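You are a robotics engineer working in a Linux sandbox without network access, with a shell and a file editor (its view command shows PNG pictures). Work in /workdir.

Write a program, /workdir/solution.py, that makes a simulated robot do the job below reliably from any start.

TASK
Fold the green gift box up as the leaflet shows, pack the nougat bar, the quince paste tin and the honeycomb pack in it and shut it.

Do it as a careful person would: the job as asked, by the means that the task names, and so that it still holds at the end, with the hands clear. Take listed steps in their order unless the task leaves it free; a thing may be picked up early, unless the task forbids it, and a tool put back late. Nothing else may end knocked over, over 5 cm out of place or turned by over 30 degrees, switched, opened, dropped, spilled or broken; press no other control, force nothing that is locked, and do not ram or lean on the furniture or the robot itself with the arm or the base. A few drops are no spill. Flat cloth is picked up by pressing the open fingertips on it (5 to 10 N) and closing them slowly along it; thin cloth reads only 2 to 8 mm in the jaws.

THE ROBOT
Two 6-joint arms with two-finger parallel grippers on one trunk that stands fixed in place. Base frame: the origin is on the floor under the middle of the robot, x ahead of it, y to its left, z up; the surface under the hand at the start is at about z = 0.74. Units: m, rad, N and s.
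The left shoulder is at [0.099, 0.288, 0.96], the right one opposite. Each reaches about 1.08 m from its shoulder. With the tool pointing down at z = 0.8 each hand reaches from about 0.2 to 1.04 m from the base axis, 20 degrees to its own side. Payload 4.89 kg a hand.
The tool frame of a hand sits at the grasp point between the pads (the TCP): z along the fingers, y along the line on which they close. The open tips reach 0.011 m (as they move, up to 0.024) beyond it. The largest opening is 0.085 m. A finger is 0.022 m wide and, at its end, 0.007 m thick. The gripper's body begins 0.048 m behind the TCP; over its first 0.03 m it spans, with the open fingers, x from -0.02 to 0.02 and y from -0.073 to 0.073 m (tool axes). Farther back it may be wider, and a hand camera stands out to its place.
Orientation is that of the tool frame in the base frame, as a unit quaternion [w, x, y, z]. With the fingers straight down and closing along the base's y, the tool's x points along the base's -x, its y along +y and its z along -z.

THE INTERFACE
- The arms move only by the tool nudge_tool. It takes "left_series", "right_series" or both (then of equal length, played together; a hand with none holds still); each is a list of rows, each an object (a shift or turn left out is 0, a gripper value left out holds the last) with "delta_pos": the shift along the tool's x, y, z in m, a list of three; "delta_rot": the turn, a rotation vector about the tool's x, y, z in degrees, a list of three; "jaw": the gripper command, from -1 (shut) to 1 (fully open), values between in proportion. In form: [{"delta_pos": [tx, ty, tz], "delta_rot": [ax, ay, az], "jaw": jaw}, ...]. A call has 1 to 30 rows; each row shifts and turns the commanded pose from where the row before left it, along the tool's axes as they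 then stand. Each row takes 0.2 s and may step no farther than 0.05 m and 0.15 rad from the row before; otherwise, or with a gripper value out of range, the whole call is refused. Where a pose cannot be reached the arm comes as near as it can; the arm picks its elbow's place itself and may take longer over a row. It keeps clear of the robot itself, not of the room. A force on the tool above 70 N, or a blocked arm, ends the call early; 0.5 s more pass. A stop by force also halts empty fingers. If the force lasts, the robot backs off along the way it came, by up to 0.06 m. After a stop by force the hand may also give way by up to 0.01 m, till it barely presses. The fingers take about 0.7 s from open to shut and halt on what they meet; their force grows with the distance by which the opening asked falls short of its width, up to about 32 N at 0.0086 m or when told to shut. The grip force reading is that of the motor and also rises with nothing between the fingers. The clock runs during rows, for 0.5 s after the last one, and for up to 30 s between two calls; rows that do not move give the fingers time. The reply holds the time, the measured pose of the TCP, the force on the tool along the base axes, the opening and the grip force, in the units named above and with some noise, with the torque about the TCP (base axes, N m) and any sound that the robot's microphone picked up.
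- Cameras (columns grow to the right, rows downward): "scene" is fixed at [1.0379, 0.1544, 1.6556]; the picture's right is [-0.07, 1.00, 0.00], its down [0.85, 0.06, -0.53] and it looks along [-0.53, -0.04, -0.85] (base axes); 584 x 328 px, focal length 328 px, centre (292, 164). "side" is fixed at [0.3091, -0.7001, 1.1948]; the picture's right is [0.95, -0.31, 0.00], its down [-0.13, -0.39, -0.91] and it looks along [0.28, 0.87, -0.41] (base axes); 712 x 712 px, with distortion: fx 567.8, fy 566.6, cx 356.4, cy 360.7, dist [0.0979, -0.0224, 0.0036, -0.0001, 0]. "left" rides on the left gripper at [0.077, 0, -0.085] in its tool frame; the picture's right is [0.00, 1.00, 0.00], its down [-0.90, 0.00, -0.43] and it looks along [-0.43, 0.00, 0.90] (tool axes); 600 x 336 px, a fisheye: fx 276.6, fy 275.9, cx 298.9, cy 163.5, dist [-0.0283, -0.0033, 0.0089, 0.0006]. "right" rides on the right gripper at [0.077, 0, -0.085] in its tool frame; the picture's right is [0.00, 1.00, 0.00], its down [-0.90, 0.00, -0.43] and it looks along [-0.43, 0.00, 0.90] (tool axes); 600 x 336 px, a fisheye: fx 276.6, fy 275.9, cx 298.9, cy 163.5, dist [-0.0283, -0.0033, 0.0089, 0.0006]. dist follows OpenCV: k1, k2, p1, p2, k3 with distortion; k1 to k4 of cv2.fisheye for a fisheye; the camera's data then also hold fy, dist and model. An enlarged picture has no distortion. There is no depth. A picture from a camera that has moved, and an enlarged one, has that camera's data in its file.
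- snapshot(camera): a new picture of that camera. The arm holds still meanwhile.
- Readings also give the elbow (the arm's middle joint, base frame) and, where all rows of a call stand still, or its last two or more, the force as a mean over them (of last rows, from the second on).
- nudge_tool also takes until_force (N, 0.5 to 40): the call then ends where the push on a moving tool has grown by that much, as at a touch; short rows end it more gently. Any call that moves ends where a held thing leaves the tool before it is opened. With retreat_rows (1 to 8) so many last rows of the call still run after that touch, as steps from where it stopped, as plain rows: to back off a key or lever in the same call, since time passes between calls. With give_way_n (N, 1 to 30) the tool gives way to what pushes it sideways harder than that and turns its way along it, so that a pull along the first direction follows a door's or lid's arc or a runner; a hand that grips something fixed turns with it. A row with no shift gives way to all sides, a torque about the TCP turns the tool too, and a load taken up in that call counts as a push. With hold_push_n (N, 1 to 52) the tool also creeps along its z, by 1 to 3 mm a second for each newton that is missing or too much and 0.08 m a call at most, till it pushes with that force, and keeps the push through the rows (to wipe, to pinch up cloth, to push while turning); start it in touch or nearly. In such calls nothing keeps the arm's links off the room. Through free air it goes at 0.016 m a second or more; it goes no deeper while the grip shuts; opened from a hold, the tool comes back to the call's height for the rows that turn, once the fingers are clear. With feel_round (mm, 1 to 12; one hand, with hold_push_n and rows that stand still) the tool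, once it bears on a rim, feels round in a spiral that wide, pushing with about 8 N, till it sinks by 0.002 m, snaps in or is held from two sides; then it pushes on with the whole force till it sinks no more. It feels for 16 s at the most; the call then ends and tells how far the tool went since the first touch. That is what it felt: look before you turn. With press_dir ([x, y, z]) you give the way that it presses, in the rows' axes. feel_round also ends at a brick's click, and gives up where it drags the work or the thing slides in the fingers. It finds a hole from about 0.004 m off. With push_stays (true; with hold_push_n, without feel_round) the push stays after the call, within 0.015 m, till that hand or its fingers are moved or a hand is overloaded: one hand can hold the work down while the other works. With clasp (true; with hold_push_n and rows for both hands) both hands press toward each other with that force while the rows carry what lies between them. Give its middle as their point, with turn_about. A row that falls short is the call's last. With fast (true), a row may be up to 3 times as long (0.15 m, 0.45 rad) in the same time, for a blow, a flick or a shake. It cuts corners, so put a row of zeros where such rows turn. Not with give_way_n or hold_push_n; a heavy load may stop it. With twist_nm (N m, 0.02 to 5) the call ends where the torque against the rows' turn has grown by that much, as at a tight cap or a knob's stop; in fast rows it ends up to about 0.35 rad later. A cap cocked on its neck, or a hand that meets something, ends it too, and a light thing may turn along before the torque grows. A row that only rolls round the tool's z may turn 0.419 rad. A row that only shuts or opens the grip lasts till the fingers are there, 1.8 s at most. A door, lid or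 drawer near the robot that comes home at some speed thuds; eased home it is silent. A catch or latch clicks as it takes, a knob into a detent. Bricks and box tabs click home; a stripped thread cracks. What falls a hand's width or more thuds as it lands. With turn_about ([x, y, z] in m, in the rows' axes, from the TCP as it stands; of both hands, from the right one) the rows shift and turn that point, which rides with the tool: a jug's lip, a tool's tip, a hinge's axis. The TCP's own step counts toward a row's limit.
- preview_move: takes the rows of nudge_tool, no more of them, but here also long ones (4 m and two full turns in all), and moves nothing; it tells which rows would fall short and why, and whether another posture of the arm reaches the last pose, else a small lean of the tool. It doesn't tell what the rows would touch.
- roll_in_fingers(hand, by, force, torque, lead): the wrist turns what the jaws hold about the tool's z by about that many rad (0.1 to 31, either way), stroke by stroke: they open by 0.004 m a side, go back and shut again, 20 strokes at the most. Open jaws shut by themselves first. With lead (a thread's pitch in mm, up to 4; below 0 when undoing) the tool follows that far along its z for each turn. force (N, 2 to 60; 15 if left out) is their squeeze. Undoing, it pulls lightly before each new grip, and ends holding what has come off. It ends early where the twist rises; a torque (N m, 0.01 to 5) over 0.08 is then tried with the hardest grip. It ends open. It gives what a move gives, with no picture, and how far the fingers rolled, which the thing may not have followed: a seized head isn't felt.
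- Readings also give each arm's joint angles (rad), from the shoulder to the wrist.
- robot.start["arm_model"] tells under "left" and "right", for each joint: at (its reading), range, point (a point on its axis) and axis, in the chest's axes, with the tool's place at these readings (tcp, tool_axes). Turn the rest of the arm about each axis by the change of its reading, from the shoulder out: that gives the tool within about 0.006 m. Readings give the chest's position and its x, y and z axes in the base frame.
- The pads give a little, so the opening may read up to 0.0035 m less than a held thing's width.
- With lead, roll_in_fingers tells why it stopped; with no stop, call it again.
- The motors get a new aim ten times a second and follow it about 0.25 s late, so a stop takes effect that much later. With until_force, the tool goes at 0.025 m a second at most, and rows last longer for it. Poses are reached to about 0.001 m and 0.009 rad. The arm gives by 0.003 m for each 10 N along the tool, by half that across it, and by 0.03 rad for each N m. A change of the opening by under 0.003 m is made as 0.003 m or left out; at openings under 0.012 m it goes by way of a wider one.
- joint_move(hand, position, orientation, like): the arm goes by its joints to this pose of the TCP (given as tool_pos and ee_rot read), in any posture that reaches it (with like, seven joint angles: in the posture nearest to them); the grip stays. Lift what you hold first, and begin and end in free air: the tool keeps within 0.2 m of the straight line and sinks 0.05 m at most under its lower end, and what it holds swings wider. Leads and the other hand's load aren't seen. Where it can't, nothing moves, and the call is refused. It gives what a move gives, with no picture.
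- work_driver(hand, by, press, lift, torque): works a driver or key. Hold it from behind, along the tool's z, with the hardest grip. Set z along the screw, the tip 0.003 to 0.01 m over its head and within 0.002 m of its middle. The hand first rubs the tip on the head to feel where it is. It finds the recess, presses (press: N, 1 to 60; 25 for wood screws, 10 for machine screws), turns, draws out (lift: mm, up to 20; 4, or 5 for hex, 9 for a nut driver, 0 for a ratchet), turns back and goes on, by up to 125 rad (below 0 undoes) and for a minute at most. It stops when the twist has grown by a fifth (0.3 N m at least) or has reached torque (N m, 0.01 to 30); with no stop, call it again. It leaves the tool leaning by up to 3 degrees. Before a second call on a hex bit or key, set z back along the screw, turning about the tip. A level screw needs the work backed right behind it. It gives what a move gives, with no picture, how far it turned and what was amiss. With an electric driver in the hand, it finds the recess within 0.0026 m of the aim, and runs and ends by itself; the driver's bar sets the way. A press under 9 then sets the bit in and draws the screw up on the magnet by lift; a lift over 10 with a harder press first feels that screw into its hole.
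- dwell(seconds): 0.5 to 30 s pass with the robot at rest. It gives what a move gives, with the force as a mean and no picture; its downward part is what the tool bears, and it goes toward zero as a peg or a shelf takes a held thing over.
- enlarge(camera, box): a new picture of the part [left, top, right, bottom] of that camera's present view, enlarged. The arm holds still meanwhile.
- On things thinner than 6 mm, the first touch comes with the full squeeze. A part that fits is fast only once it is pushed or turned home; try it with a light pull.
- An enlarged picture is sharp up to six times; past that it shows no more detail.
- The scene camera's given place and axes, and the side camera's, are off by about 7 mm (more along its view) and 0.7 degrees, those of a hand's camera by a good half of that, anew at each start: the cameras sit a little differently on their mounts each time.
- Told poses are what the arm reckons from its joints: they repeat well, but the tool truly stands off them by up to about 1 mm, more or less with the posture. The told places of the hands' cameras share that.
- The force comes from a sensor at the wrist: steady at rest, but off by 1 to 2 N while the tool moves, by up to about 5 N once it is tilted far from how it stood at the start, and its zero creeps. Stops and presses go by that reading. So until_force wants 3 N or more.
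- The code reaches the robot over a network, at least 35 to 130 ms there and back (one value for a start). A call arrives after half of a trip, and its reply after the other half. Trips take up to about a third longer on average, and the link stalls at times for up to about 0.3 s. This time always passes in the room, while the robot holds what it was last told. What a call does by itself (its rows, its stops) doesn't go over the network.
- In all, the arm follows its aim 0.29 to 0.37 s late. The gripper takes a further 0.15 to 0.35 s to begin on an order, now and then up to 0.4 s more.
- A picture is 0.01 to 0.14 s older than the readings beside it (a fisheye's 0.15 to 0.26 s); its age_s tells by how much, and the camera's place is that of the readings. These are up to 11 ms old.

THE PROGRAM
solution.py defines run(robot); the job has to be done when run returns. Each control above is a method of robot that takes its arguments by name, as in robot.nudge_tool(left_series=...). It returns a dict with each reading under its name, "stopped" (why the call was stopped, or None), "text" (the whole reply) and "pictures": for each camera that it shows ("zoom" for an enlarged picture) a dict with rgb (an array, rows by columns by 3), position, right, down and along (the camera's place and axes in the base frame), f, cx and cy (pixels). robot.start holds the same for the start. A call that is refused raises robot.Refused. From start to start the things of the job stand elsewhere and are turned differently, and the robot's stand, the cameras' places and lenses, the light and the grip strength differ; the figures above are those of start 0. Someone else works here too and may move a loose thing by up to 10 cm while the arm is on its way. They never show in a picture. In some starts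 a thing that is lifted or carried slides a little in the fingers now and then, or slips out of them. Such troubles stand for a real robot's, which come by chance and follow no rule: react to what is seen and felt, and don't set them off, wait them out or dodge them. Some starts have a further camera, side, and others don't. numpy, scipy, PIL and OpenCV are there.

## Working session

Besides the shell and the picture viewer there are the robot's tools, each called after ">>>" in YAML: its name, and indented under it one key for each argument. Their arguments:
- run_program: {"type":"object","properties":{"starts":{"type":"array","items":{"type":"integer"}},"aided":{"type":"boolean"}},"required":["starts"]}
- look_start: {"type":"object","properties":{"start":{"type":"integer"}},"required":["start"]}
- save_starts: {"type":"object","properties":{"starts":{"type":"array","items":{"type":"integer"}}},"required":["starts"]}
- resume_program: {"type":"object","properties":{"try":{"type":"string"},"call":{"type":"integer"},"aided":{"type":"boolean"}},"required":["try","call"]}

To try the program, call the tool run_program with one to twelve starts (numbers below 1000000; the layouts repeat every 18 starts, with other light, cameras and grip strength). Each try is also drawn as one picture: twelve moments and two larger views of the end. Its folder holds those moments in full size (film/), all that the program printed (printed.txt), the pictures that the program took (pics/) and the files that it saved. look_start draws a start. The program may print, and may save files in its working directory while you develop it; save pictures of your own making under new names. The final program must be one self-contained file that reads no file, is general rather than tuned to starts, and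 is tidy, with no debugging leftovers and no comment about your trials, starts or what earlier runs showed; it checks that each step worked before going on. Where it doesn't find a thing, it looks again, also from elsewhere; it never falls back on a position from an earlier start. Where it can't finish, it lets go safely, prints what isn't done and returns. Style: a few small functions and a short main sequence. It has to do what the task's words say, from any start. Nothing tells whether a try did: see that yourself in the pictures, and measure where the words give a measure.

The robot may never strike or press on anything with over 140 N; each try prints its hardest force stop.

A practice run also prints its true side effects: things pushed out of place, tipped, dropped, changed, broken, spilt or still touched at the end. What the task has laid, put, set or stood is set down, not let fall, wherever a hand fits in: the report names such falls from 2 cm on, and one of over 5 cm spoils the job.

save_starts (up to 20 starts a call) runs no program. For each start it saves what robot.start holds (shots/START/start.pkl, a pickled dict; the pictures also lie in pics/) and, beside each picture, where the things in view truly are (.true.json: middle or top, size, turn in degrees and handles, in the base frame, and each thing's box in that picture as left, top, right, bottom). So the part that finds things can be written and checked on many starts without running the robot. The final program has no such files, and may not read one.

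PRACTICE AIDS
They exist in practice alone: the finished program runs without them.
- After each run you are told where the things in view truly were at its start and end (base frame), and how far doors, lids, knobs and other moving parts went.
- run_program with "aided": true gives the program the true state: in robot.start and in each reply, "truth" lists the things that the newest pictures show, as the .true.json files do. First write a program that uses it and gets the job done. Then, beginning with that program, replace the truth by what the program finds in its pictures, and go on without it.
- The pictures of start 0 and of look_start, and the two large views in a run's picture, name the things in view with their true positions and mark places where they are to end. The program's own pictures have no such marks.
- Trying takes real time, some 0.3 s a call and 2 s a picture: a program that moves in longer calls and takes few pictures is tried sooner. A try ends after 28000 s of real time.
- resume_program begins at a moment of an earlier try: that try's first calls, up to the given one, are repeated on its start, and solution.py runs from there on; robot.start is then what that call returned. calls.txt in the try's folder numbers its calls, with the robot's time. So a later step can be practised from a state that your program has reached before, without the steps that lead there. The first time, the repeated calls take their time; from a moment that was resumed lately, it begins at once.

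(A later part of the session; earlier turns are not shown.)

```bash
cd /workdir; ls; ls dev dev/src dev/rep; cat dev/mk.sh; cat dev/src/a_motion.py
```

```text
__pycache__
dev
pics
runs
shots
solution.py
start0
dev:
cam.py
dbg.py
e1.py
e2.py
e3.py
e4.py
e5.py
e6.py
e7.py
e8.py
last.sh
lib.py
mk.sh
rep
roll.py
sheet.py
sim.py
src

dev/rep:
c1.py
c2.py
cl.py
clear.py
f.sh
h.py
t1.py
t2.py
t3.py
t4.py
t5.py
t6.py
v.py
v1.py
v2.py

dev/src:
a_motion.py
b_sight.py
c_fold.py
d_place.py
e_lid.py
#!/bin/bash
cd /workdir; cat "$@" > solution.py
import re
from collections import namedtuple

import cv2
import numpy as np
from scipy.optimize import least_squares
from scipy.spatial.transform import Rotation

LEFT, RIGHT = 1, -1                       # a hand, and the sign of y on its side
NAME = {LEFT: "left", RIGHT: "right"}
DOWN = np.diag([-1.0, 1.0, -1.0])         # fingers down, closing along y
TIP = 23.3                                # shut fingertips beyond the TCP
FULL = 85.0                               # largest opening
GIVE_ALONG, GIVE_ACROSS = 0.37, 0.18      # the arm's give in mm per newton

Pose = namedtuple("Pose", "tip axes gap")


class Trouble(Exception):
    """A step has not worked and cannot be put right."""


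def sin(degrees):
    return np.sin(np.radians(degrees))


def cos(degrees):
    return np.cos(np.radians(degrees))


def turn(x=0.0, y=0.0, z=0.0):
    """The matrix of a rotation vector given in degrees."""
    return Rotation.from_rotvec([x, y, z], degrees=True).as_matrix()


def wrap(degrees, period=360.0):
    return (degrees + period / 2) % period - period / 2


class Frame:
    """A place and heading on the table, with z up from its top."""

    def __init__(self, x, y, z, yaw=0.0):
        self.origin = np.array([x, y, z], float)
        self.yaw = yaw
        self.axes = turn(z=yaw)

    def world(self, points):
        return self.origin + np.asarray(points, float) @ self.axes.T

    def local(self, points):
        return (np.asarray(points, float) - self.origin) @ self.axes

    def moved(self, x=0.0, y=0.0, yaw=0.0):
        return Frame(*self.world([x, y, 0]), self.yaw + yaw)

    def pose(self, x, y, z, lean=(0, 0), spin=0, gap=0, finger=0):
        """Fingertips at x, y, z; the hand spun about the upright, then leant toward +x and +y."""
        axes = self.axes @ turn(-lean[1], lean[0]) @ turn(z=spin) @ DOWN
        return fingertip_at(self.world([x, y, z]), axes, gap, finger)


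def fingertip_at(point, axes, gap, finger):
    """The pose with the point between the fingertips, or at the one on the +1 or -1 side of the tool's y."""
    reach = np.sqrt(57.5 ** 2 - (gap / 2 - 5.65) ** 2) - 34
    return Pose(point - axes @ [0, finger * (gap / 2 + 2.5), reach - TIP], axes, gap)


def shifted(pose, by):
    return pose._replace(tip=pose.tip + by)


def raised(pose, height):
    return shifted(pose, np.array([0, 0, height]))


def backed(pose, distance):
    return shifted(pose, -distance * pose.axes[:, 2])


def swung(pose, point, axis, degrees):
    """The pose turned about a line."""
    matrix = turn(*degrees * np.asarray(axis))
    return Pose(point + matrix @ (pose.tip - point), matrix @ pose.axes, pose.gap)


def opened(pose, gap):
    return pose._replace(gap=gap)


class Arms:
    """Moves both hands through lists of poses and keeps the newest readings."""

    def __init__(self, robot):
        self.robot = robot
        self.reply = robot.start
        self.heard = ""
        self.left_over = {}
        self.aim = {hand: self.pose(hand)._replace(gap=FULL) for hand in NAME}

    def read(self, hand, what):
        return np.array(self.reply[f"{NAME[hand]}_{what}"], float)

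    def pose(self, hand):
        axes = Rotation.from_quat(np.roll(self.read(hand, "ee_rot"), -1)).as_matrix()
        tip = 1000 * self.read(hand, "tool_pos") + TIP * axes[:, 2]
        return Pose(tip, axes, 1000 * float(self.read(hand, "width")))

    def force(self, hand):
        return self.read(hand, "mean force" if f"{NAME[hand]}_mean force" in self.reply else "force")

    def call(self, control, **arguments):
        self.reply = getattr(self.robot, control)(**arguments)
        self.heard += self.reply["text"]
        return self.reply

    def wait(self, seconds=0.5):
        self.call("dwell", seconds=seconds)

    def move(self, paths, step=45.0, **options):
        """Plays {hand: poses}, pose by pose together, at `step` mm a row; gives what stopped it, if anything."""
        tracks = {hand: [self.aim[hand]] for hand in paths}
        for index in range(max(map(len, paths.values()))):
            goals = {hand: path[min(index, len(path) - 1)] for hand, path in paths.items()}
            count = max(rows_needed(tracks[hand][-1], goals[hand], step) for hand in paths)
            for hand, goal in goals.items():
                start = tracks[hand][-1]
                tracks[hand] += [between(start, goal, k / count) for k in range(1, count + 1)]
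        series = {NAME[hand] + "_series": list(map(row, track[:30], track[1:31])) for hand, track in tracks.items()}
        stopped = self.call("nudge_tool", **series, **options)["stopped"]
        done = int(re.search(r"row (\d+)", stopped)[1]) if stopped and "row " in stopped else 30
        for hand, track in tracks.items():
            self.settle(hand, track[:done + 1][-1], stopped)
        self.left_over = {hand: track[done + 1:] or track[-1:] for hand, track in tracks.items()}
        if stopped:
            for hand in set(NAME) - set(paths):
                self.left_over[hand] = [self.aim[hand]]
                self.settle(hand, self.aim[hand], stopped)
        if stopped or len(track) <= 31:
            return stopped
        return self.move(self.left_over, 48, **options)

    def settle(self, hand, aim, stopped):
        """Rows are relative, so the aim of a free or stopped hand is tied to its reading again."""
        now = self.pose(hand)
        if stopped or np.linalg.norm(self.force(hand)) < 6:
            if not stopped and np.linalg.norm(now.tip - aim.tip) > 5: dbg('OFF ' + NAME[hand] + str(now.tip - aim.tip) + self.reply['text'][:300])
            off = stopped or np.linalg.norm(turn_between(aim, now)) > 2
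            aim = Pose(now.tip, now.axes if off else aim.axes, aim.gap)
        self.aim[hand] = aim

    def go(self, paths, step=45.0):
        """As move, for a way on which nothing should stop the hands; card may slide through the fingers."""
        stopped = self.move(paths, step)
        for _ in range(4):
            if stopped and "left the tool" in stopped:
                dbg('SLID')
                stopped = self.move(self.left_over, step)
        if stopped:
            raise Trouble(f"a move was stopped: {stopped}")


def centre(pose):
    return pose.tip - TIP * pose.axes[:, 2]


def turn_between(a, b):
    return Rotation.from_matrix(a.axes.T @ b.axes).as_rotvec(degrees=True)


def between(a, b, share):
    return Pose(a.tip + share * (b.tip - a.tip), a.axes @ turn(*share * turn_between(a, b)),
                a.gap + share * (b.gap - a.gap))


def rows_needed(a, b, step):
    return int(np.ceil(max(1, np.linalg.norm(b.tip - a.tip) / step, np.linalg.norm(turn_between(a, b)) / 8.4)))


def row(a, b):
    return {"delta_pos": (a.axes.T @ (centre(b) - centre(a)) / 1000).tolist(),
            "delta_rot": turn_between(a, b).tolist(),
            "jaw": float(np.clip(2 * b.gap / FULL - 1, -1, 1))}


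def pressing(pose, newtons):
    """The aim at which fingertips that touch at `pose` press straight down with that force."""
    along = pose.axes[:, 2]
    load = np.array([0, 0, -newtons])
    return shifted(pose, GIVE_ACROSS * load + (GIVE_ALONG - GIVE_ACROSS) * along * (along @ load))
```

```bash
cd /workdir; cat dev/src/b_sight.py
```

```text
TABLE = 740.0
MOUNT_ERROR = np.array([4, 4, 4, 0.4, 0.4, 0.4])   # what a hand camera's place and axes may be off by

# The left half of the flat blank's outline, from the front wall round to the tuck flap.
OUTLINE = np.array([(-130.5, 0), (-130.5, 105), (-126, 141), (-113, 166.5), (-66, 166.5), (-64, 180), (-61, 243),
                    (61, 243), (64, 180), (66, 166.5), (113, 166.5), (126, 141), (131, 103), (143, 120), (160, 137),
                    (200, 152.5), (235, 152.5), (256, 92), (297.5, 92), (313, 85.5), (319.5, 70), (319.5, 0)])
BLANK = np.vstack([OUTLINE, OUTLINE[::-1] * [1, -1]])

Good = namedtuple("Good", "name colour length width")
GOODS = (Good("quince paste tin", "yellow", 95, 55), Good("honeycomb pack", "white", 85, 55),
         Good("nougat bar", "red", 150, 52))


class View:
    """A picture with the place and lens of its camera; its colours are taken relative to the table's wood."""

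    def __init__(self, picture, camera, mount=np.zeros(6)):
        self.lens, self.camera = picture, camera
        self.told = 1000 * np.array(picture["position"]), np.column_stack([picture[k] for k in ("right", "down", "along")])
        self.origin, self.axes = self.mounted(mount)
        rgb = np.asarray(picture["rgb"], np.float32) + 4
        red, green, blue = np.moveaxis(rgb, -1, 0)
        brown = (1.15 * green < red) & (red < 1.6 * green) & (1.12 * blue < green) & (green < 1.7 * blue) & (red > 40)
        self.tones = np.float32(rgb / (np.median(rgb[brown], axis=0) if brown.sum() > 3000 else [125, 95, 71]))

    def mounted(self, error):
        """The camera's place and axes if its mount is off by three shifts and three turns."""
        origin, axes = self.told
        return origin + axes @ error[:3], axes @ turn(*error[3:])

    def sample(self, points):
        """The tones seen at a 2-d array of points; black outside the picture."""
        x, y, z = np.moveaxis((points - self.origin) @ self.axes, -1, 0)
        radius = np.hypot(x, y) + 1e-9
        angle, dist = np.arctan2(radius, z), self.lens.get("dist")
        if self.lens.get("model") == "fisheye":
            bent = angle * np.polyval([*dist[::-1], 1], angle ** 2)
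        else:
            flat = np.tan(np.minimum(angle, 1.05))
            bent = flat if dist is None else flat * np.polyval([dist[1], dist[0], 1], flat ** 2)
        scale = np.where(angle < 1.05, bent / radius, 1e3)
        columns = self.lens["cx"] + self.lens["f"] * x * scale
        rows = self.lens["cy"] + self.lens.get("fy", self.lens["f"]) * y * scale
        return cv2.remap(self.tones, np.float32(columns), np.float32(rows), cv2.INTER_LINEAR)

    def shows(self, points):
        """For each colour, at which of the points it is seen."""
        red, green, blue = np.moveaxis(np.log(self.sample(points) + 0.01), -1, 0)
        warm, deep, lit = red - green, green - blue, green > -1.2
        return {"green": lit & (warm < -0.45) & (deep > -0.25),
                "wood": lit & (abs(warm) < 0.13) & (abs(deep) < 0.14) & (green < 0.38),
                "red": lit & (warm > 0.17) & (deep < 0.05),
                "yellow": lit & (warm > -0.3) & (deep + green / 2 > 0.34) & (deep > 0.05),
                "white": (green > 0.4) & (warm > -0.42) & (deep < -0.12),
                "floor": (green > -0.5) & (-0.42 < warm) & (warm < -0.13) & (deep < -0.08),
                "anything": green > -4}


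def grid(xs, ys, z):
    """Points of a level plane; rows run along x."""
    return np.stack(np.meshgrid(xs, ys, [TABLE + z], indexing="ij"), axis=-1)[:, :, 0].astype(float)


def search_blank(views):
    """The flat blank's rough place: where its shape best covers green and is ringed by wood."""
    step, half = 4, 95
    xs, ys = np.arange(-100, 1400, step), np.arange(-900, 900, step)
    shown = [view.shows(grid(xs, ys, 3)) for view in views]
    green, wood = (sum(np.float32(each[colour]) for each in shown) for colour in ("green", "wood"))
    evidence = (green - wood) / np.maximum(green + wood, 1)
    best = (0, None)
    for yaw in range(-180, 180, 3):
        shape = np.zeros((2 * half + 1, 2 * half + 1), np.float32)
        cv2.fillPoly(shape, [np.int32(np.round(BLANK @ turn(z=yaw)[:2, :2].T / step) + half)[:, ::-1]], 1)
        template = 2 * shape - cv2.dilate(shape, np.ones((15, 15)))
        _, score, _, (column, row) = cv2.minMaxLoc(cv2.matchTemplate(evidence, template, cv2.TM_CCORR))
        if score / abs(template).sum() > max(best[0], 0.55):
            best = (score / abs(template).sum(), Frame(xs[row + half], ys[column + half], TABLE, yaw))
    return best[1]


def edges(*lines, z=3.0):
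    """Points along lines that have the card on their right, with the outward normals; both halves of the box."""
    found = []
    for line in lines:
        for start, end in zip(np.array(line[:-1], float), np.array(line[1:], float)):
            length = np.linalg.norm(end - start)
            along = (end - start) / length
            found += [[*(start + d * along), z, -along[1], along[0], 0] for d in np.arange(4, length - 3, 3)]
    return np.vstack([found, np.array(found) * [1, -1, 1, 1, -1, 1]]).reshape(-1, 2, 3)


FLAT_EDGES = edges([(-130.5, 20), *OUTLINE[1:4], (-72, 166.5)], OUTLINE[5:7], [(-18, 243), (18, 243)], OUTLINE[7:9],
                   [(72, 166.5), *OUTLINE[10:12]], OUTLINE[14:17], OUTLINE[20:])
FLAP_EDGES = edges(OUTLINE[5:7], [(-18, 243), (18, 243)], OUTLINE[7:9])
RIM_EDGES = np.vstack([edges([(-60, 109.8), (60, 109.8)], z=68), edges([(-67.2, 20), (-67.2, 95)], z=65.5)])


def match_edges(view, box, model, reach):
    """The model's points at which the view shows green ending against wood, and the rays to those ends."""
    step, side = 0.5, 7
    offsets = np.arange(-reach - side * step, reach + side * step, step)
    points, normals = box.world(model[:, 0]), model[:, 1] @ box.axes.T
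    tones = view.sample(points[:, None] + offsets[:, None] * normals[:, None])
    strips = np.lib.stride_tricks.sliding_window_view(tones, 2 * side + 1, axis=1)
    red, green = strips[:, :, 0], strips[:, :, 1]
    hue = (green - red) / (green + red + 0.1)
    fall = hue[..., :side].mean(axis=-1) - hue[..., -side:].mean(axis=-1)
    index = np.arange(len(model)), fall.argmax(axis=1)
    signal, hue = (green - red)[index], hue[index]
    inside, outside = signal[:, :2].mean(axis=1), signal[:, -2:].mean(axis=1)
    good = (hue[:, :2].min(axis=1) > 0.22) & (hue[:, -2:].max(axis=1) < 0.07) & (green[index].min(axis=1) > 0.3)
    share = np.clip((signal - outside[:, None]) / np.maximum(inside - outside, 0.01)[:, None], 0, 1)
    ends = points + (offsets[index[1]] + step * (share.sum(axis=1) - 0.5))[:, None] * normals
    return model[good], (ends[good] - view.origin) @ view.axes


def edge_misses(camera, box, model, rays):
    """How far outside the model's edges the rays meet their level."""
    origin, axes = camera
    rays = rays @ axes.T
    hits = origin + rays * ((TABLE + model[:, 0, 2] - origin[2]) / rays[:, 2])[:, None]
    return np.sum((box.local(hits) - model[:, 0]) * model[:, 1], axis=1)


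def fit_box(views, box, model, mounts, calibrate=False, reach=16):
    """Moves the box, and if asked the cameras' mounts, till the edges agree; None where they don't."""
    for reach in (reach, 8, 4, 3):
        matches = [match_edges(view, box, model, reach) for view in views]

        def misses(values):
            tried = dict(zip(NAME, values[3:].reshape(2, 6))) if calibrate else mounts
            found = [edge_misses(view.mounted(tried[view.camera]), box.moved(*values[:3]), *match)
                     for view, match in zip(views, matches)]
            priors = [tried[hand] / MOUNT_ERROR for hand in NAME] if calibrate else []
            return np.concatenate([*found, *priors, values[:3] / 100])

        start = np.concatenate([np.zeros(3), *([mounts[hand] for hand in NAME] if calibrate else [])])
        values = least_squares(misses, start, loss="soft_l1" if reach > 4 else "cauchy", f_scale=1.0).x
        box = box.moved(*values[:3])
        if calibrate:
            mounts.update(zip(NAME, values[3:].reshape(2, 6)))
            for view in views:
                view.origin, view.axes = view.mounted(mounts[view.camera])
    normals = np.vstack([match[0][abs(edge_misses((view.origin, view.axes), box, *match)) < 1.2, 1]
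                         for view, match in zip(views, matches)])
    dbg(f'fit {len(normals)}/{sum(len(m[0]) for m in matches)} {np.sum(normals ** 2, axis=0)[:2]}', 0)
    return box if np.sum(normals ** 2, axis=0)[:2].min() >= 6 else None


def find_good(view, good, near=None, level=0.0):
    """A good lying on that level: a patch of its colour, shape and size, not ringed by more of the same."""
    step = 1.5
    low, high = ((250, -800), (1100, 800)) if near is None else (near.origin[:2] - 220, near.origin[:2] + 220)
    xs, ys = np.arange(low[0], high[0], step), np.arange(low[1], high[1], step)
    shown = view.shows(grid(xs, ys, level + 9))
    mask = cv2.morphologyEx(np.uint8(shown[good.colour]), cv2.MORPH_CLOSE, np.ones((3, 3), np.uint8))
    for contour in cv2.findContours(mask, cv2.RETR_EXTERNAL, cv2.CHAIN_APPROX_NONE)[0]:
        (column, row), sides, angle = cv2.minAreaRect(contour)
        length, width = step * max(sides), step * min(sides)
        if not (-8 < length - good.length < 24 and -7 < width - good.width < 22):
            continue
        patch = cv2.drawContours(np.zeros_like(mask), [contour], 0, 1, -1)
        ring = cv2.dilate(patch, np.ones((17, 17), np.uint8)) > cv2.dilate(patch, np.ones((7, 7), np.uint8))
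        if cv2.contourArea(contour) > 0.78 * sides[0] * sides[1] and (shown["wood"] | shown["green"])[ring].mean() > 0.6:
            return Frame(xs[0] + step * row, ys[0] + step * column, TABLE, wrap(90 * (sides[0] > sides[1]) - angle, 180))
    return None


def find_table_edge(views):
    """The x at which the floor gives way to the table's wood."""
    xs, found = np.arange(230, 720), []
    for view in views:
        shown = view.shows(grid(xs, view.origin[1] + np.arange(-250, 250, 5), 0))
        for floor, wood in zip(shown["floor"].T, shown["wood"].T):
            rise = np.convolve(wood * 1.0 - floor, np.repeat([1, -1], 25), "same")
            if rise.max() > 40:
                found.append(xs[rise.argmax()])
    return float(np.median(found)) if len(found) >= 20 else None
```

```bash
cd /workdir; cat dev/src/c_fold.py
```

```text
CARD, WALL = 3.0, 65.0
HALF_X, HALF_Y = 66.5, 108.3              # from the middle of the base to its creases
ROLL_Y, FLAP_Y = 175.0, 243.0             # the side flap's top fold and its edge, lying flat
DOUBLE_Y = 104.9                          # the middle of a finished side wall
PAD = 10.8                                # half the width of a finger


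def hold(arms, hand, box, x, y, lean=(0, 0), spin=0, via=(), force=22, others=None):
    """Pins the card to the table with one hand; gives the pose at which it touches."""
    touch = box.pose(x, y, CARD + 6 * sin(np.hypot(*lean)), lean, spin)
    arms.go({hand: [*via, raised(touch, 10)], **(others or {})})
    arms.go({hand: [touch, pressing(touch, force)]}, step=10)
    return touch


def swing(hinge, angle, radius, behind, sense):
    """Distance and height of a point `behind` a flap that points along `sense` when flat."""
    return (hinge + sense * (radius * cos(angle) + behind * sin(angle)),
            CARD / 2 + radius * sin(angle) - behind * cos(angle))


def behind_flap(box, hinge, length, angle, lean, y, out=0.0):
    """The right hand's fingers, leaning toward the robot, behind the edge of a flap that points that way."""
    edge = np.array(swing(hinge, angle, length + out, CARD / 2, -1))
    slope = max(angle, 90 - lean)
    x, z = edge - 14 * np.array([-cos(slope), sin(slope)]) - np.interp(angle, [40, 70], [10, 7]) * np.array([cos(lean), sin(lean)])
    return box.pose(x, y, z, (-lean, 0), 90)


def start_back_crease(arms, box):
    """With the back wall pinned, lifts all that lies before it by the overhanging front edge."""
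    def pusher(angle, out=0):
        return behind_flap(box, HALF_X, 2 * HALF_X + WALL, angle, 34, -55, out)

    touch = hold(arms, LEFT, box, 92, 30, (12, 15), via=[box.pose(92, 30, 110, (12, 15))],
                 others={RIGHT: [raised(pusher(0, 18), 110), pusher(-2, 18)]})
    arms.go({RIGHT: [pusher(-2), pusher(0), pusher(4)] + [pusher(a) for a in (12, 23, 34, 45, 56, 68)]}, step=25)
    dbg('lifted')
    arms.go({RIGHT: [pusher(a) for a in (56, 44, 32, 22)]})
    touch = box.pose(28, 50, CARD + 2, (10, 18))
    arms.go({LEFT: [raised(arms.aim[LEFT], 20), raised(touch, 35)]})
    arms.go({LEFT: [raised(touch, 18), raised(touch, 5)], RIGHT: [pusher(6, 2), pusher(-2, 6)]}, step=25)
    arms.go({LEFT: [touch, pressing(touch, 30)], RIGHT: [pusher(-2, 12), pusher(-2, 18)]}, step=10)
    dbg('held')


def raise_front_wall(arms, box):
    def pusher(angle, out=0):
        return behind_flap(box, -HALF_X, WALL, angle, np.interp(angle, [80, 170], [34, 12]), -45, out)

    arms.go({RIGHT: [pusher(-5, 18), pusher(-5)]}, step=30)
    arms.go({RIGHT: [pusher(a) for a in np.linspace(0, 164, 14)]}, step=16)
    arms.wait(4)
    dbg('over')
    arms.go({RIGHT: [pusher(a) for a in np.linspace(150, 75, 5)] + [pusher(65, 35)]}, step=25)
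    dbg('released')


def lever(box, angle, y=-73):
    """The right hand's fingers behind the far end of the lid, which stands at that angle with the back wall."""
    x, z = swing(HALF_X, angle, 212, np.interp(angle, [0, 90, 130], [36, 16, 12]), 1)
    return box.pose(x, y, max(z, 12), (0, -np.interp(angle, [30, 90, 130], [52, 42, 25])))


def raise_back_wall(arms, box):
    def on_wall(angle, radius, behind=9):
        x, z = swing(HALF_X, angle, radius, behind, 1)
        return box.pose(x, -45, z, (15, -12))

    hold(arms, LEFT, box, -15, 160, (0, 42), force=26,
         via=[raised(arms.aim[LEFT], 25), box.pose(15, 110, 35, (8, 30)), box.pose(0, 160, 30, (5, 38))],
         others={RIGHT: [raised(arms.aim[RIGHT], 60), box.pose(-60, -230, 130, (-10, -30), 45), box.pose(200, -240, 100, (0, -45))]})
    arms.go({RIGHT: [lever(box, 12, -150), lever(box, 12)]})
    dbg('under')
    arms.go({RIGHT: [lever(box, a) for a in range(20, 131, 10)] + [on_wall(132, 130), on_wall(132, 54)]}, step=40)
    dbg('on wall')
    arms.go({RIGHT: [on_wall(a, 54, 6) for a in (140, 148, 156, 162)]}, step=8)
    arms.wait(4)
    dbg('over')
    arms.go({RIGHT: [on_wall(a, r) for a, r in ((150, 54), (135, 60), (130, 120))] + [lever(box, a) for a in range(120, 69, -10)] + [lever(box, 65, -150), box.pose(130, -230, 150, (0, -35))]}, step=35)
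    dbg('released')


def fold_ear(arms, box, side, end):
    """The hand of that side sweeps the ear at that end round till it nearly lies against its wall."""
    def at(x, y, lean_x=-12, lean_y=30, z=12):
        return box.pose(end * x, side * y, z, (end * lean_x, side * lean_y))

    def behind(angle, radius):
        away = 14
        return at(HALF_X - radius * sin(angle) + away * cos(angle), 105 + radius * cos(angle) + away * sin(angle),
                  np.interp(angle, [0, 60, 150], [2, -6, -10]), np.interp(angle, [0, 90], [40, 47 if end > 0 else 35]))

    arms.go({side: [at(80, 240, 0, 35, 90), at(118, 200, 0, 38, 14), at(115, 150, 2, 40)]})
    arms.go({side: [behind(a, 45) for a in range(0, 151, 15)] + [behind(156, 45)]}, step=14)
    arms.wait(3)
    dbg('ear')
    arms.go({side: [behind(a, 45) for a in (135, 110, 85)] + [at(20, 150, -5, 40, 14), at(20, 200, 0, 35, 70)]}, step=25)
    dbg('released')


def take_over(arms, hand, box):
    """This hand pins the base while the other one leaves it."""
    lean = (-8, hand * 8)
    arms.go({hand: [raised(arms.aim[hand], max(0, 110 - box.local(arms.aim[hand].tip)[2])), box.pose(-15, hand * 190, 120, lean)],
             -hand: [raised(arms.aim[-hand], 110)]})
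    return hold(arms, hand, box, -5, hand * 25, lean, via=[box.pose(-15, hand * 25, 110, lean)],
                others={-hand: [box.pose(-15, -hand * 210, 120, (-8, -hand * 15))]})


def right_back_wall(arms, box):
    """Folding the ears makes the back wall lean out; a push on the lid stands it up again."""
    arms.go({RIGHT: [box.pose(110, -235, 150, (0, -38)), lever(box, 64, -170), lever(box, 64)]})
    arms.go({RIGHT: [lever(box, a) for a in (76, 88, 100, 100, 88, 76)]}, step=25)
    arms.go({RIGHT: [lever(box, 72, -170), box.pose(60, -250, 150, (0, -30))]})
    dbg('righted')


def lift_side_flap(arms, box, side):
    """Bites on the edge of the flat side flap and bends its end up; gives the box's place as it was felt."""
    def lifter(angle, bite):
        y, z = swing(ROLL_Y, angle, FLAP_Y - ROLL_Y - bite, CARD / 2, 1)
        return box.pose(-5, side * (y + PAD), max(z, 0.7), spin=-90 * side)

    arms.go({side: [raised(lifter(0, -12), 70), raised(lifter(0, -12), 12), raised(lifter(0, -10), 3), lifter(0, -8)]})
    free = arms.force(side)
    for bite in np.arange(0, 15, 2.0):
        arms.go({side: [lifter(0, bite)]}, step=5)
        push = side * (arms.force(side) - free) @ box.axes[:, 1]
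        if push > 4.5:
            break
    else:
        raise Trouble(f"the edge of the {NAME[side]} flap was not felt")
    dbg(f'bite {bite} {push:.1f}')
    box = box.moved(y=box.local(arms.pose(side).tip)[1] - side * (FLAP_Y + PAD))
    arms.go({side: [lifter(a, 4.5) for a in (0, 0, 3, 8, 15, 25, 35, 45, 56, 68)] + [lifter(64, -25)]}, step=12)
    dbg('lifted')
    return box.moved(y=-side)


def at_side(box, side, y, z, lean=0, gap=0, x=-33, back=19):
    """A hand over that side wall, leaning outward and toward the robot; y and z are those of its inner fingertip."""
    axes = box.axes @ turn(-side * lean) @ turn(y=-back) @ DOWN
    return fingertip_at(box.world([x, side * y, z]), axes, gap, -side if gap else 0)


def roll_side_wall(arms, box, side):
    """Stands the outer wall up and rolls the inner wall down over the ears; ends pinching the three."""
    def at(*place, **options):
        return at_side(box, side, *place, **options)

    ramp = ((275, 45, 50), (264, 9, 50), (240, 9, 50), (226, 29, 50), (208, 52, 47), (185, 75, 45), (150, 95, 45),
            (110, 104, 42), (75, 102, 35), (62, 90, 25), (59, 77, 20))
    arms.go({side: [at(*place, x=-5, back=0) for place in ramp]}, step=20)
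    dbg('pass 1')
    arms.go({side: [at(66, 96, 28), at(120, 112, 40), at(175, 105, 46), at(222, 82, 46), at(212, 74, 46, 62)]}, step=30)
    arms.go({side: [at(*place, 62) for place in ((180, 81, 46), (155, 94, 45), (130, 102, 43), (102, 105, 41), (72, 103, 40))]}, step=14)
    dbg('upright')
    pinch = at(DOUBLE_Y, 36)
    arms.go({side: [at(61, 92, 31, 58), at(57, 77, 20, 54), at(65, 55, 8, 43.5), at(80, 40, 0, 28), opened(pinch, 20), opened(pinch, 13)]}, step=4.5)
    arms.go({side: [pinch] * 4})
    dbg(f'pinched {arms.pose(side).gap:.1f}')


def lock_side_wall(arms, box, side):
    """The other hand keeps the inner wall's foot in place while this one presses its tabs home from above."""
    def foot(y, z):
        return box.pose(-1, side * y, z, (-1, -side * 43))

    loose, top = opened(at_side(box, side, DOUBLE_Y, 36), 19), at_side(box, side, 103.5, 74)
    arms.go({-side: [raised(arms.aim[-side], 20), foot(40, 18), foot(85, 10.5)]})
    arms.go({-side: [foot(96.5, 10), foot(96.5, 7.1), pressing(foot(96.5, 7.1), 22)]}, step=5)
    dbg('foot')
    arms.go({side: [loose, raised(loose, 48), raised(top, 12)]})
    arms.heard = ""
    for force in (38, 52):
        arms.go({side: [top, pressing(top, force), pressing(top, force)]}, step=4)
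        dbg(f'top {force} z {arms.pose(side).tip[2]-740:.1f}')
        if "click" in arms.heard:
            break
    arms.go({side: [raised(top, 16), at_side(box, side, 160, 130, 15)], -side: [foot(92, 14), foot(40, 60)]}, step=30)
    dbg('off')
```

```bash
cd /workdir; cat dev/src/d_place.py dev/src/e_lid.py; cat dev/dbg.py; cat dev/e7.py
```

```text
THICK = 18.0


def over(good, height, gap):
    """The hand astride a good's short side."""
    return good.pose(0, 0, height, spin=wrap(good.yaw, 180) - good.yaw, gap=gap)


def take(arms, hand, good, width):
    arms.go({hand: [over(good, 60, width + 20), over(good, 25, width + 20)]})
    arms.go({hand: [over(good, 3, width + 20)] + [over(good, 3, width - 2.5)] * 2}, step=12)
    dbg(f'taken {arms.pose(hand).gap:.1f} {arms.read(hand, "gripper_force"):.1f}')


def park(arms, hand, good, width, place):
    take(arms, hand, good, width)
    gap = arms.aim[hand].gap
    arms.go({hand: [over(good, 28, gap), over(place, 28, gap), over(place, 8, gap)]}, step=30)
    dbg(f'carried {arms.pose(hand).gap:.1f}')
    arms.go({hand: [over(place, 3.5, gap)] + [over(place, 3.5, width + 16)] * 2 + [over(place, 90, width + 16)]}, step=30)


def pack(arms, hand, good, width, box, layer):
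    take(arms, hand, good, width)
    gap, place, floor = arms.aim[hand].gap, box.moved(-3, 0, 90), CARD + layer * THICK
    way = [over(good, 95, gap), over(box.moved(-45, hand * 230, 90), 95, gap), over(box.moved(-25, hand * 60, 90), 95, gap), over(place, 90, gap)]
    arms.go({hand: [*way, over(place, floor + 12, gap)]}, step=35)
    dbg(f'carried {arms.pose(hand).gap:.1f}')
    arms.go({hand: [over(place, floor + 4, gap)] + [over(place, floor + 4, width + 6)] * 2 + [over(place, 100, width + 6)]}, step=20)
    arms.go({hand: [over(box.moved(-40, hand * 60, 90), 120, width + 6), over(box.moved(-45, hand * 230, 90), 120, width + 6)]})
    dbg('packed')
LID_HINGE = np.array([68.5, 0.0, 66.5])   # the crease between back wall and lid
LID, WING_Y = 129.8, 97.4                 # the lid's length, and where its wings join it
WINGS_IN = 38                             # the lid's angle at which its wings are well inside the walls


def on_lid(box, angle, along, below=0.0, y=0.0):
    """A point of the lid, which has come down from upright by that angle."""
    return box.world(LID_HINGE + turn(y=-angle) @ [-below, y, along])


def let_go(arms, hand, gap):
    """Opens the jaws and gives them time; returns the hand's pose."""
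    loose = opened(arms.aim[hand], gap)
    arms.go({hand: [loose] * 3})
    return loose


def pin_wall(arms, box, x, via=(), others=None):
    """The left hand holds the box down by the top of its left wall."""
    touch = box.pose(x, 115, 68.5, (0, 12), -90)
    arms.go({LEFT: [*via, backed(touch, 60), raised(touch, 9)], **(others or {})})
    arms.go({LEFT: [touch, pressing(touch, 22)]}, step=8)
    dbg('pinned')


def crease_tuck(arms, box):
    """Pinches the tuck flap of the upright lid and bends it so far that it stays half folded."""
    def holding(fold):
        grip = Pose(on_lid(box, 0, LID + 26, y=-30), box.pose(0, 0, 0, spin=90).axes, 0)
        grip = swung(grip, on_lid(box, 0, LID), box.axes[:, 1], -fold)
        return swung(grip, on_lid(box, 0, 0), box.axes[:, 1], np.interp(fold, [50, 96], [2, 10]))

    pin_wall(arms, box, -15, others={RIGHT: [raised(opened(holding(0), 70), 55)]})
    arms.go({RIGHT: [opened(holding(0), 70)]})
    arms.go({RIGHT: [holding(0)] * 3})
    dbg(f'tuck pinched {arms.pose(RIGHT).gap:.1f}')
    arms.go({RIGHT: [holding(fold) for fold in range(8, 97, 8)]})
    arms.wait(3)
    dbg('tuck bent')
    arms.go({RIGHT: [holding(fold) for fold in range(88, 55, -8)]})
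    loose = backed(let_go(arms, RIGHT, 30), 55)
    arms.go({RIGHT: [loose, shifted(loose, box.axes @ [0, -150, 0])], LEFT: [raised(arms.aim[LEFT], 20), box.pose(-15, 200, 170, (0, 25), -90)]})
    dbg('released')


def enter_wings(arms, box):
    """Both hands pinch a wing, fold it in and bring the lid down till the wings are between the side walls."""
    def holding(side, fold=0, angle=-2):
        grip = Pose(on_lid(box, 0, 72, y=side * (WING_Y + 33)), box.pose(0, 0, 0, (0, side * 34), -90 * side).axes, 0)
        grip = swung(grip, on_lid(box, 0, 0, y=side * WING_Y), [0, 0, side], fold)
        return swung(grip, on_lid(box, 0, 0), box.axes[:, 1], -angle)

    arms.go({side: [backed(opened(holding(side), 50), 70), opened(holding(side), 50)] for side in NAME})
    arms.go({side: [holding(side)] * 3 for side in NAME})
    dbg(f'wings pinched {arms.pose(RIGHT).gap:.1f} {arms.pose(LEFT).gap:.1f}')
    arms.go({side: [holding(side, fold) for fold in range(8, 97, 8)] for side in NAME})
    dbg('wings folded')
    arms.go({side: [holding(side, 96, angle) for angle in range(2, WINGS_IN + 1, 4)] for side in NAME})
    dbg('wings in')


def on_tuck(box, angle, fold, radius):
    """A point on the outer face of the tuck flap."""
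    face = CARD / 2
    return on_lid(box, angle, LID + radius * cos(fold) + face * sin(fold), radius * sin(fold) - face * cos(fold), -30)


def astride(box, angle, fold, radius=46, along=106):
    """The right hand with one fingertip on the lid and the other on its tuck flap."""
    rear, front = on_lid(box, angle, along, -CARD / 2, -30), on_tuck(box, angle, fold, radius)
    x, _, z = (rear - front) @ box.axes
    axes = box.pose(0, 0, 0, (-np.degrees(np.arctan2(z, x)), 0), 90).axes
    return fingertip_at((rear + front) / 2, axes, np.hypot(x, z) - 2, 0)


def shut_lid(arms, box):
    """The right hand takes the lid over from its wings, guides the tuck flap in and presses the lid home."""
    def leave(hand):
        clear = backed(let_go(arms, hand, 16), 50)
        return [clear, box.pose(-50, hand * 200, 190, (-25, hand * 15), -45 * hand)]

    def pusher(angle, above=0.0):
        return fingertip_at(on_lid(box, angle, 104, -CARD / 2 - above, -30), box.pose(0, 0, 0, spin=90).axes, 80, -1)

    start = astride(box, WINGS_IN, 50)
    arms.go({RIGHT: [*leave(RIGHT), shifted(start, box.axes @ [0, -110, 50]), raised(start, 40), raised(start, 10)]})
    arms.go({RIGHT: [start]}, step=6)
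    dbg('on lid')
    pin_wall(arms, box, 30, via=leave(LEFT))
    steps = [(WINGS_IN + fold / 5 - 10, fold) for fold in range(60, 111, 10)]
    steps += [(56, 114), (62, 114, 44, 100), (66, 113, 39, 98), (70, 111, 32, 98), (74, 108, 25, 100)]
    arms.go({RIGHT: [astride(box, *step) for step in steps]}, step=6)
    dbg('tuck in')
    arms.go({RIGHT: [pusher(75)]})
    dbg('upright')
    arms.go({RIGHT: [pusher(angle) for angle in (80, 85, 88)] + [pressing(pusher(88), 14)] * 2}, step=4)
    dbg('pressed')
    arms.go({RIGHT: [pusher(88, 10), pusher(88, 90)], LEFT: [raised(arms.aim[LEFT], 15), raised(arms.aim[LEFT], 90)]}, step=20)
    arms.wait(2)
    dbg('shut')
np.set_printoptions(precision=1, suppress=True, linewidth=200)
XE=[350,490,410,430,460,390,540,410,400,400,510,510,530,550,490,450,400,390]
ARMS=[]
def things(arms): return {t['name'].replace('green gift box ','').replace('green gift box','box'):t for t in arms.reply.get('truth',[])}
def tbox(arms):
    t=things(arms)['box']; return Frame(t['centre'][0]*1000,t['centre'][1]*1000,740,t['yaw']+90)
def angle_of(arms,n): return things(arms).get(n,{}).get('now',np.nan)
def real_dbg(tag):
    arms=ARMS[0]; T=things(arms); ab=lambda n:''.join(w[0] for w in n.split()).upper() if ' ' in n else n
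    snd=re.findall(r'[^.\n]*(?:click|thud|crack|sound|heard)[^.\n]*',arms.heard); arms.heard=''
    print(f"[{arms.reply['t']:.0f}s] {tag} |",' '.join(f"{ab(n)}={t['now']:.0f}" for n,t in sorted(T.items()) if 'now' in t and abs(t['now'])>0.6),'|',*([T['box']['centre'],T['box']['yaw']+90,T['box']['tilt']] if 'box' in T else []),'L',arms.force(LEFT),'R',arms.force(RIGHT),*snd)
def zoom(arms,P,half=170,cam=None):
    pics={**(arms.robot.start.get('pictures') or {}),**ZP}
    for cam in ([cam] if cam else ['side','scene']):
        pic=pics.get(cam)
        if pic is None: continue
        Q=(np.array(P)/1000-pic['position'])@np.column_stack([pic['right'],pic['down'],pic['along']])
        u,v=pic['cx']+pic['f']*Q[0]/Q[2],pic['cy']+pic['f']*Q[1]/Q[2]; w=pic['f']*half/1000/Q[2]; H,W=pic['rgb'].shape[:2]
        arms.robot.enlarge(camera=cam,box=[int(max(0,u-w)),int(max(0,v-w)),int(min(W,u+w)),int(min(H,v+w))])
ZP={}
def resumed(robot, gaps=(0,0)):
    arms=Arms(robot); ARMS.append(arms)
    for h,g in zip((LEFT,RIGHT),gaps):
        p=arms.pose(h); F=arms.force(h); a=p.axes[:,2]
        if np.linalg.norm(F)>6: p=shifted(p,-(GIVE_ACROSS*F+(GIVE_ALONG-GIVE_ACROSS)*a*(a@F)))
        arms.aim[h]=p._replace(gap=g)
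    return arms
def look(arms,P,half=150,cams=('side',)):
    for cam in cams:
        try:
            if cam not in ZP: ZP[cam]=arms.robot.snapshot(camera=cam)['pictures'][cam]
        except Exception as e: print('no',cam); continue
        zoom(arms,P,half,cam)
dbg=real_dbg
SQUEEZE=3; STEP=15
W={'nougat bar':52,'quince paste tin':55,'honeycomb pack':55}
def tgood(arms,n,T):
    t=T[n]; return Frame(t['centre'][0]*1000,t['centre'][1]*1000,740,t['yaw'])
def position(arms,xe,var):
    global SQUEEZE,STEP
    T=things(arms); box=tbox(arms); SQUEEZE=[2,4,10][var]; STEP=[15,6,15][var]
    P=box.world([PIVOT,0,0]); G={n:tgood(arms,n,T) for n in W}
    for n in sorted(W,key=lambda n:-abs(G[n].origin[1])):
        g=G[n]; hand=1 if g.origin[1]>0 else -1; y=hand*max(440,hand*P[1]+360)
        if hand*(g.origin[1]-y)>20: continue
        S=[Frame(xe+x,y,740) for x in(100,170,240,310,380)]
        S=[s for s in S if all(np.linalg.norm(s.origin-G[k].origin)>130 for k in W if k!=n)]
        s=min(S,key=lambda s:np.linalg.norm(s.origin-g.origin))
        arms.go({hand:[over(g,150,W[n]+20)]}); park(arms,hand,g,W[n],s); G[n]=s; print(n,s.origin,things(arms).get(n,{}).get('centre'),things(arms).get(n,{}).get('yaw'))
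    for k in range(4):
        box=tbox(arms); yaw=wrap(box.yaw)
        if abs(yaw)<3 and abs(box.origin[0]-xe-100)<8 and abs(box.origin[1])<20: break
        n=np.ceil(abs(yaw)/60); to=yaw*(1-1/n) if n else 0
        goal=Frame(xe+(130 if n<2 else 160),0,740,to).moved(-PIVOT)
        if var==2: slide_blank(arms,box,goal,12,hold_push_n=12)
        else: slide_blank(arms,box,goal,[22,12][var])
    dbg('placed')
def run(robot):
    arms=Arms(robot); ARMS.append(arms); B=lambda:tbox(arms); L,R=LEFT,RIGHT
    dbg('start'); yaw=wrap(B().yaw)
    if abs(yaw)>20:
        k={-117:(2,0),57:(9,1),-69:(4,2)}[round(yaw)]
        return position(arms,XE[k[0]],k[1])
    start_back_crease(arms,B()); raise_front_wall(arms,B()); raise_back_wall(arms,B())
    take_over(arms,R,B()); fold_ear(arms,B(),L,-1); fold_ear(arms,B(),L,1)
    take_over(arms,L,B()); fold_ear(arms,B(),R,-1); fold_ear(arms,B(),R,1)
    zoom(arms,B().world([0,-60,40]),150,'side')
    lift_side_flap(arms,B(),R); roll2(arms,B(),R,0); zoom(arms,B().world([0,-60,40]),150,'side'); print(arms.reply['text'])
```

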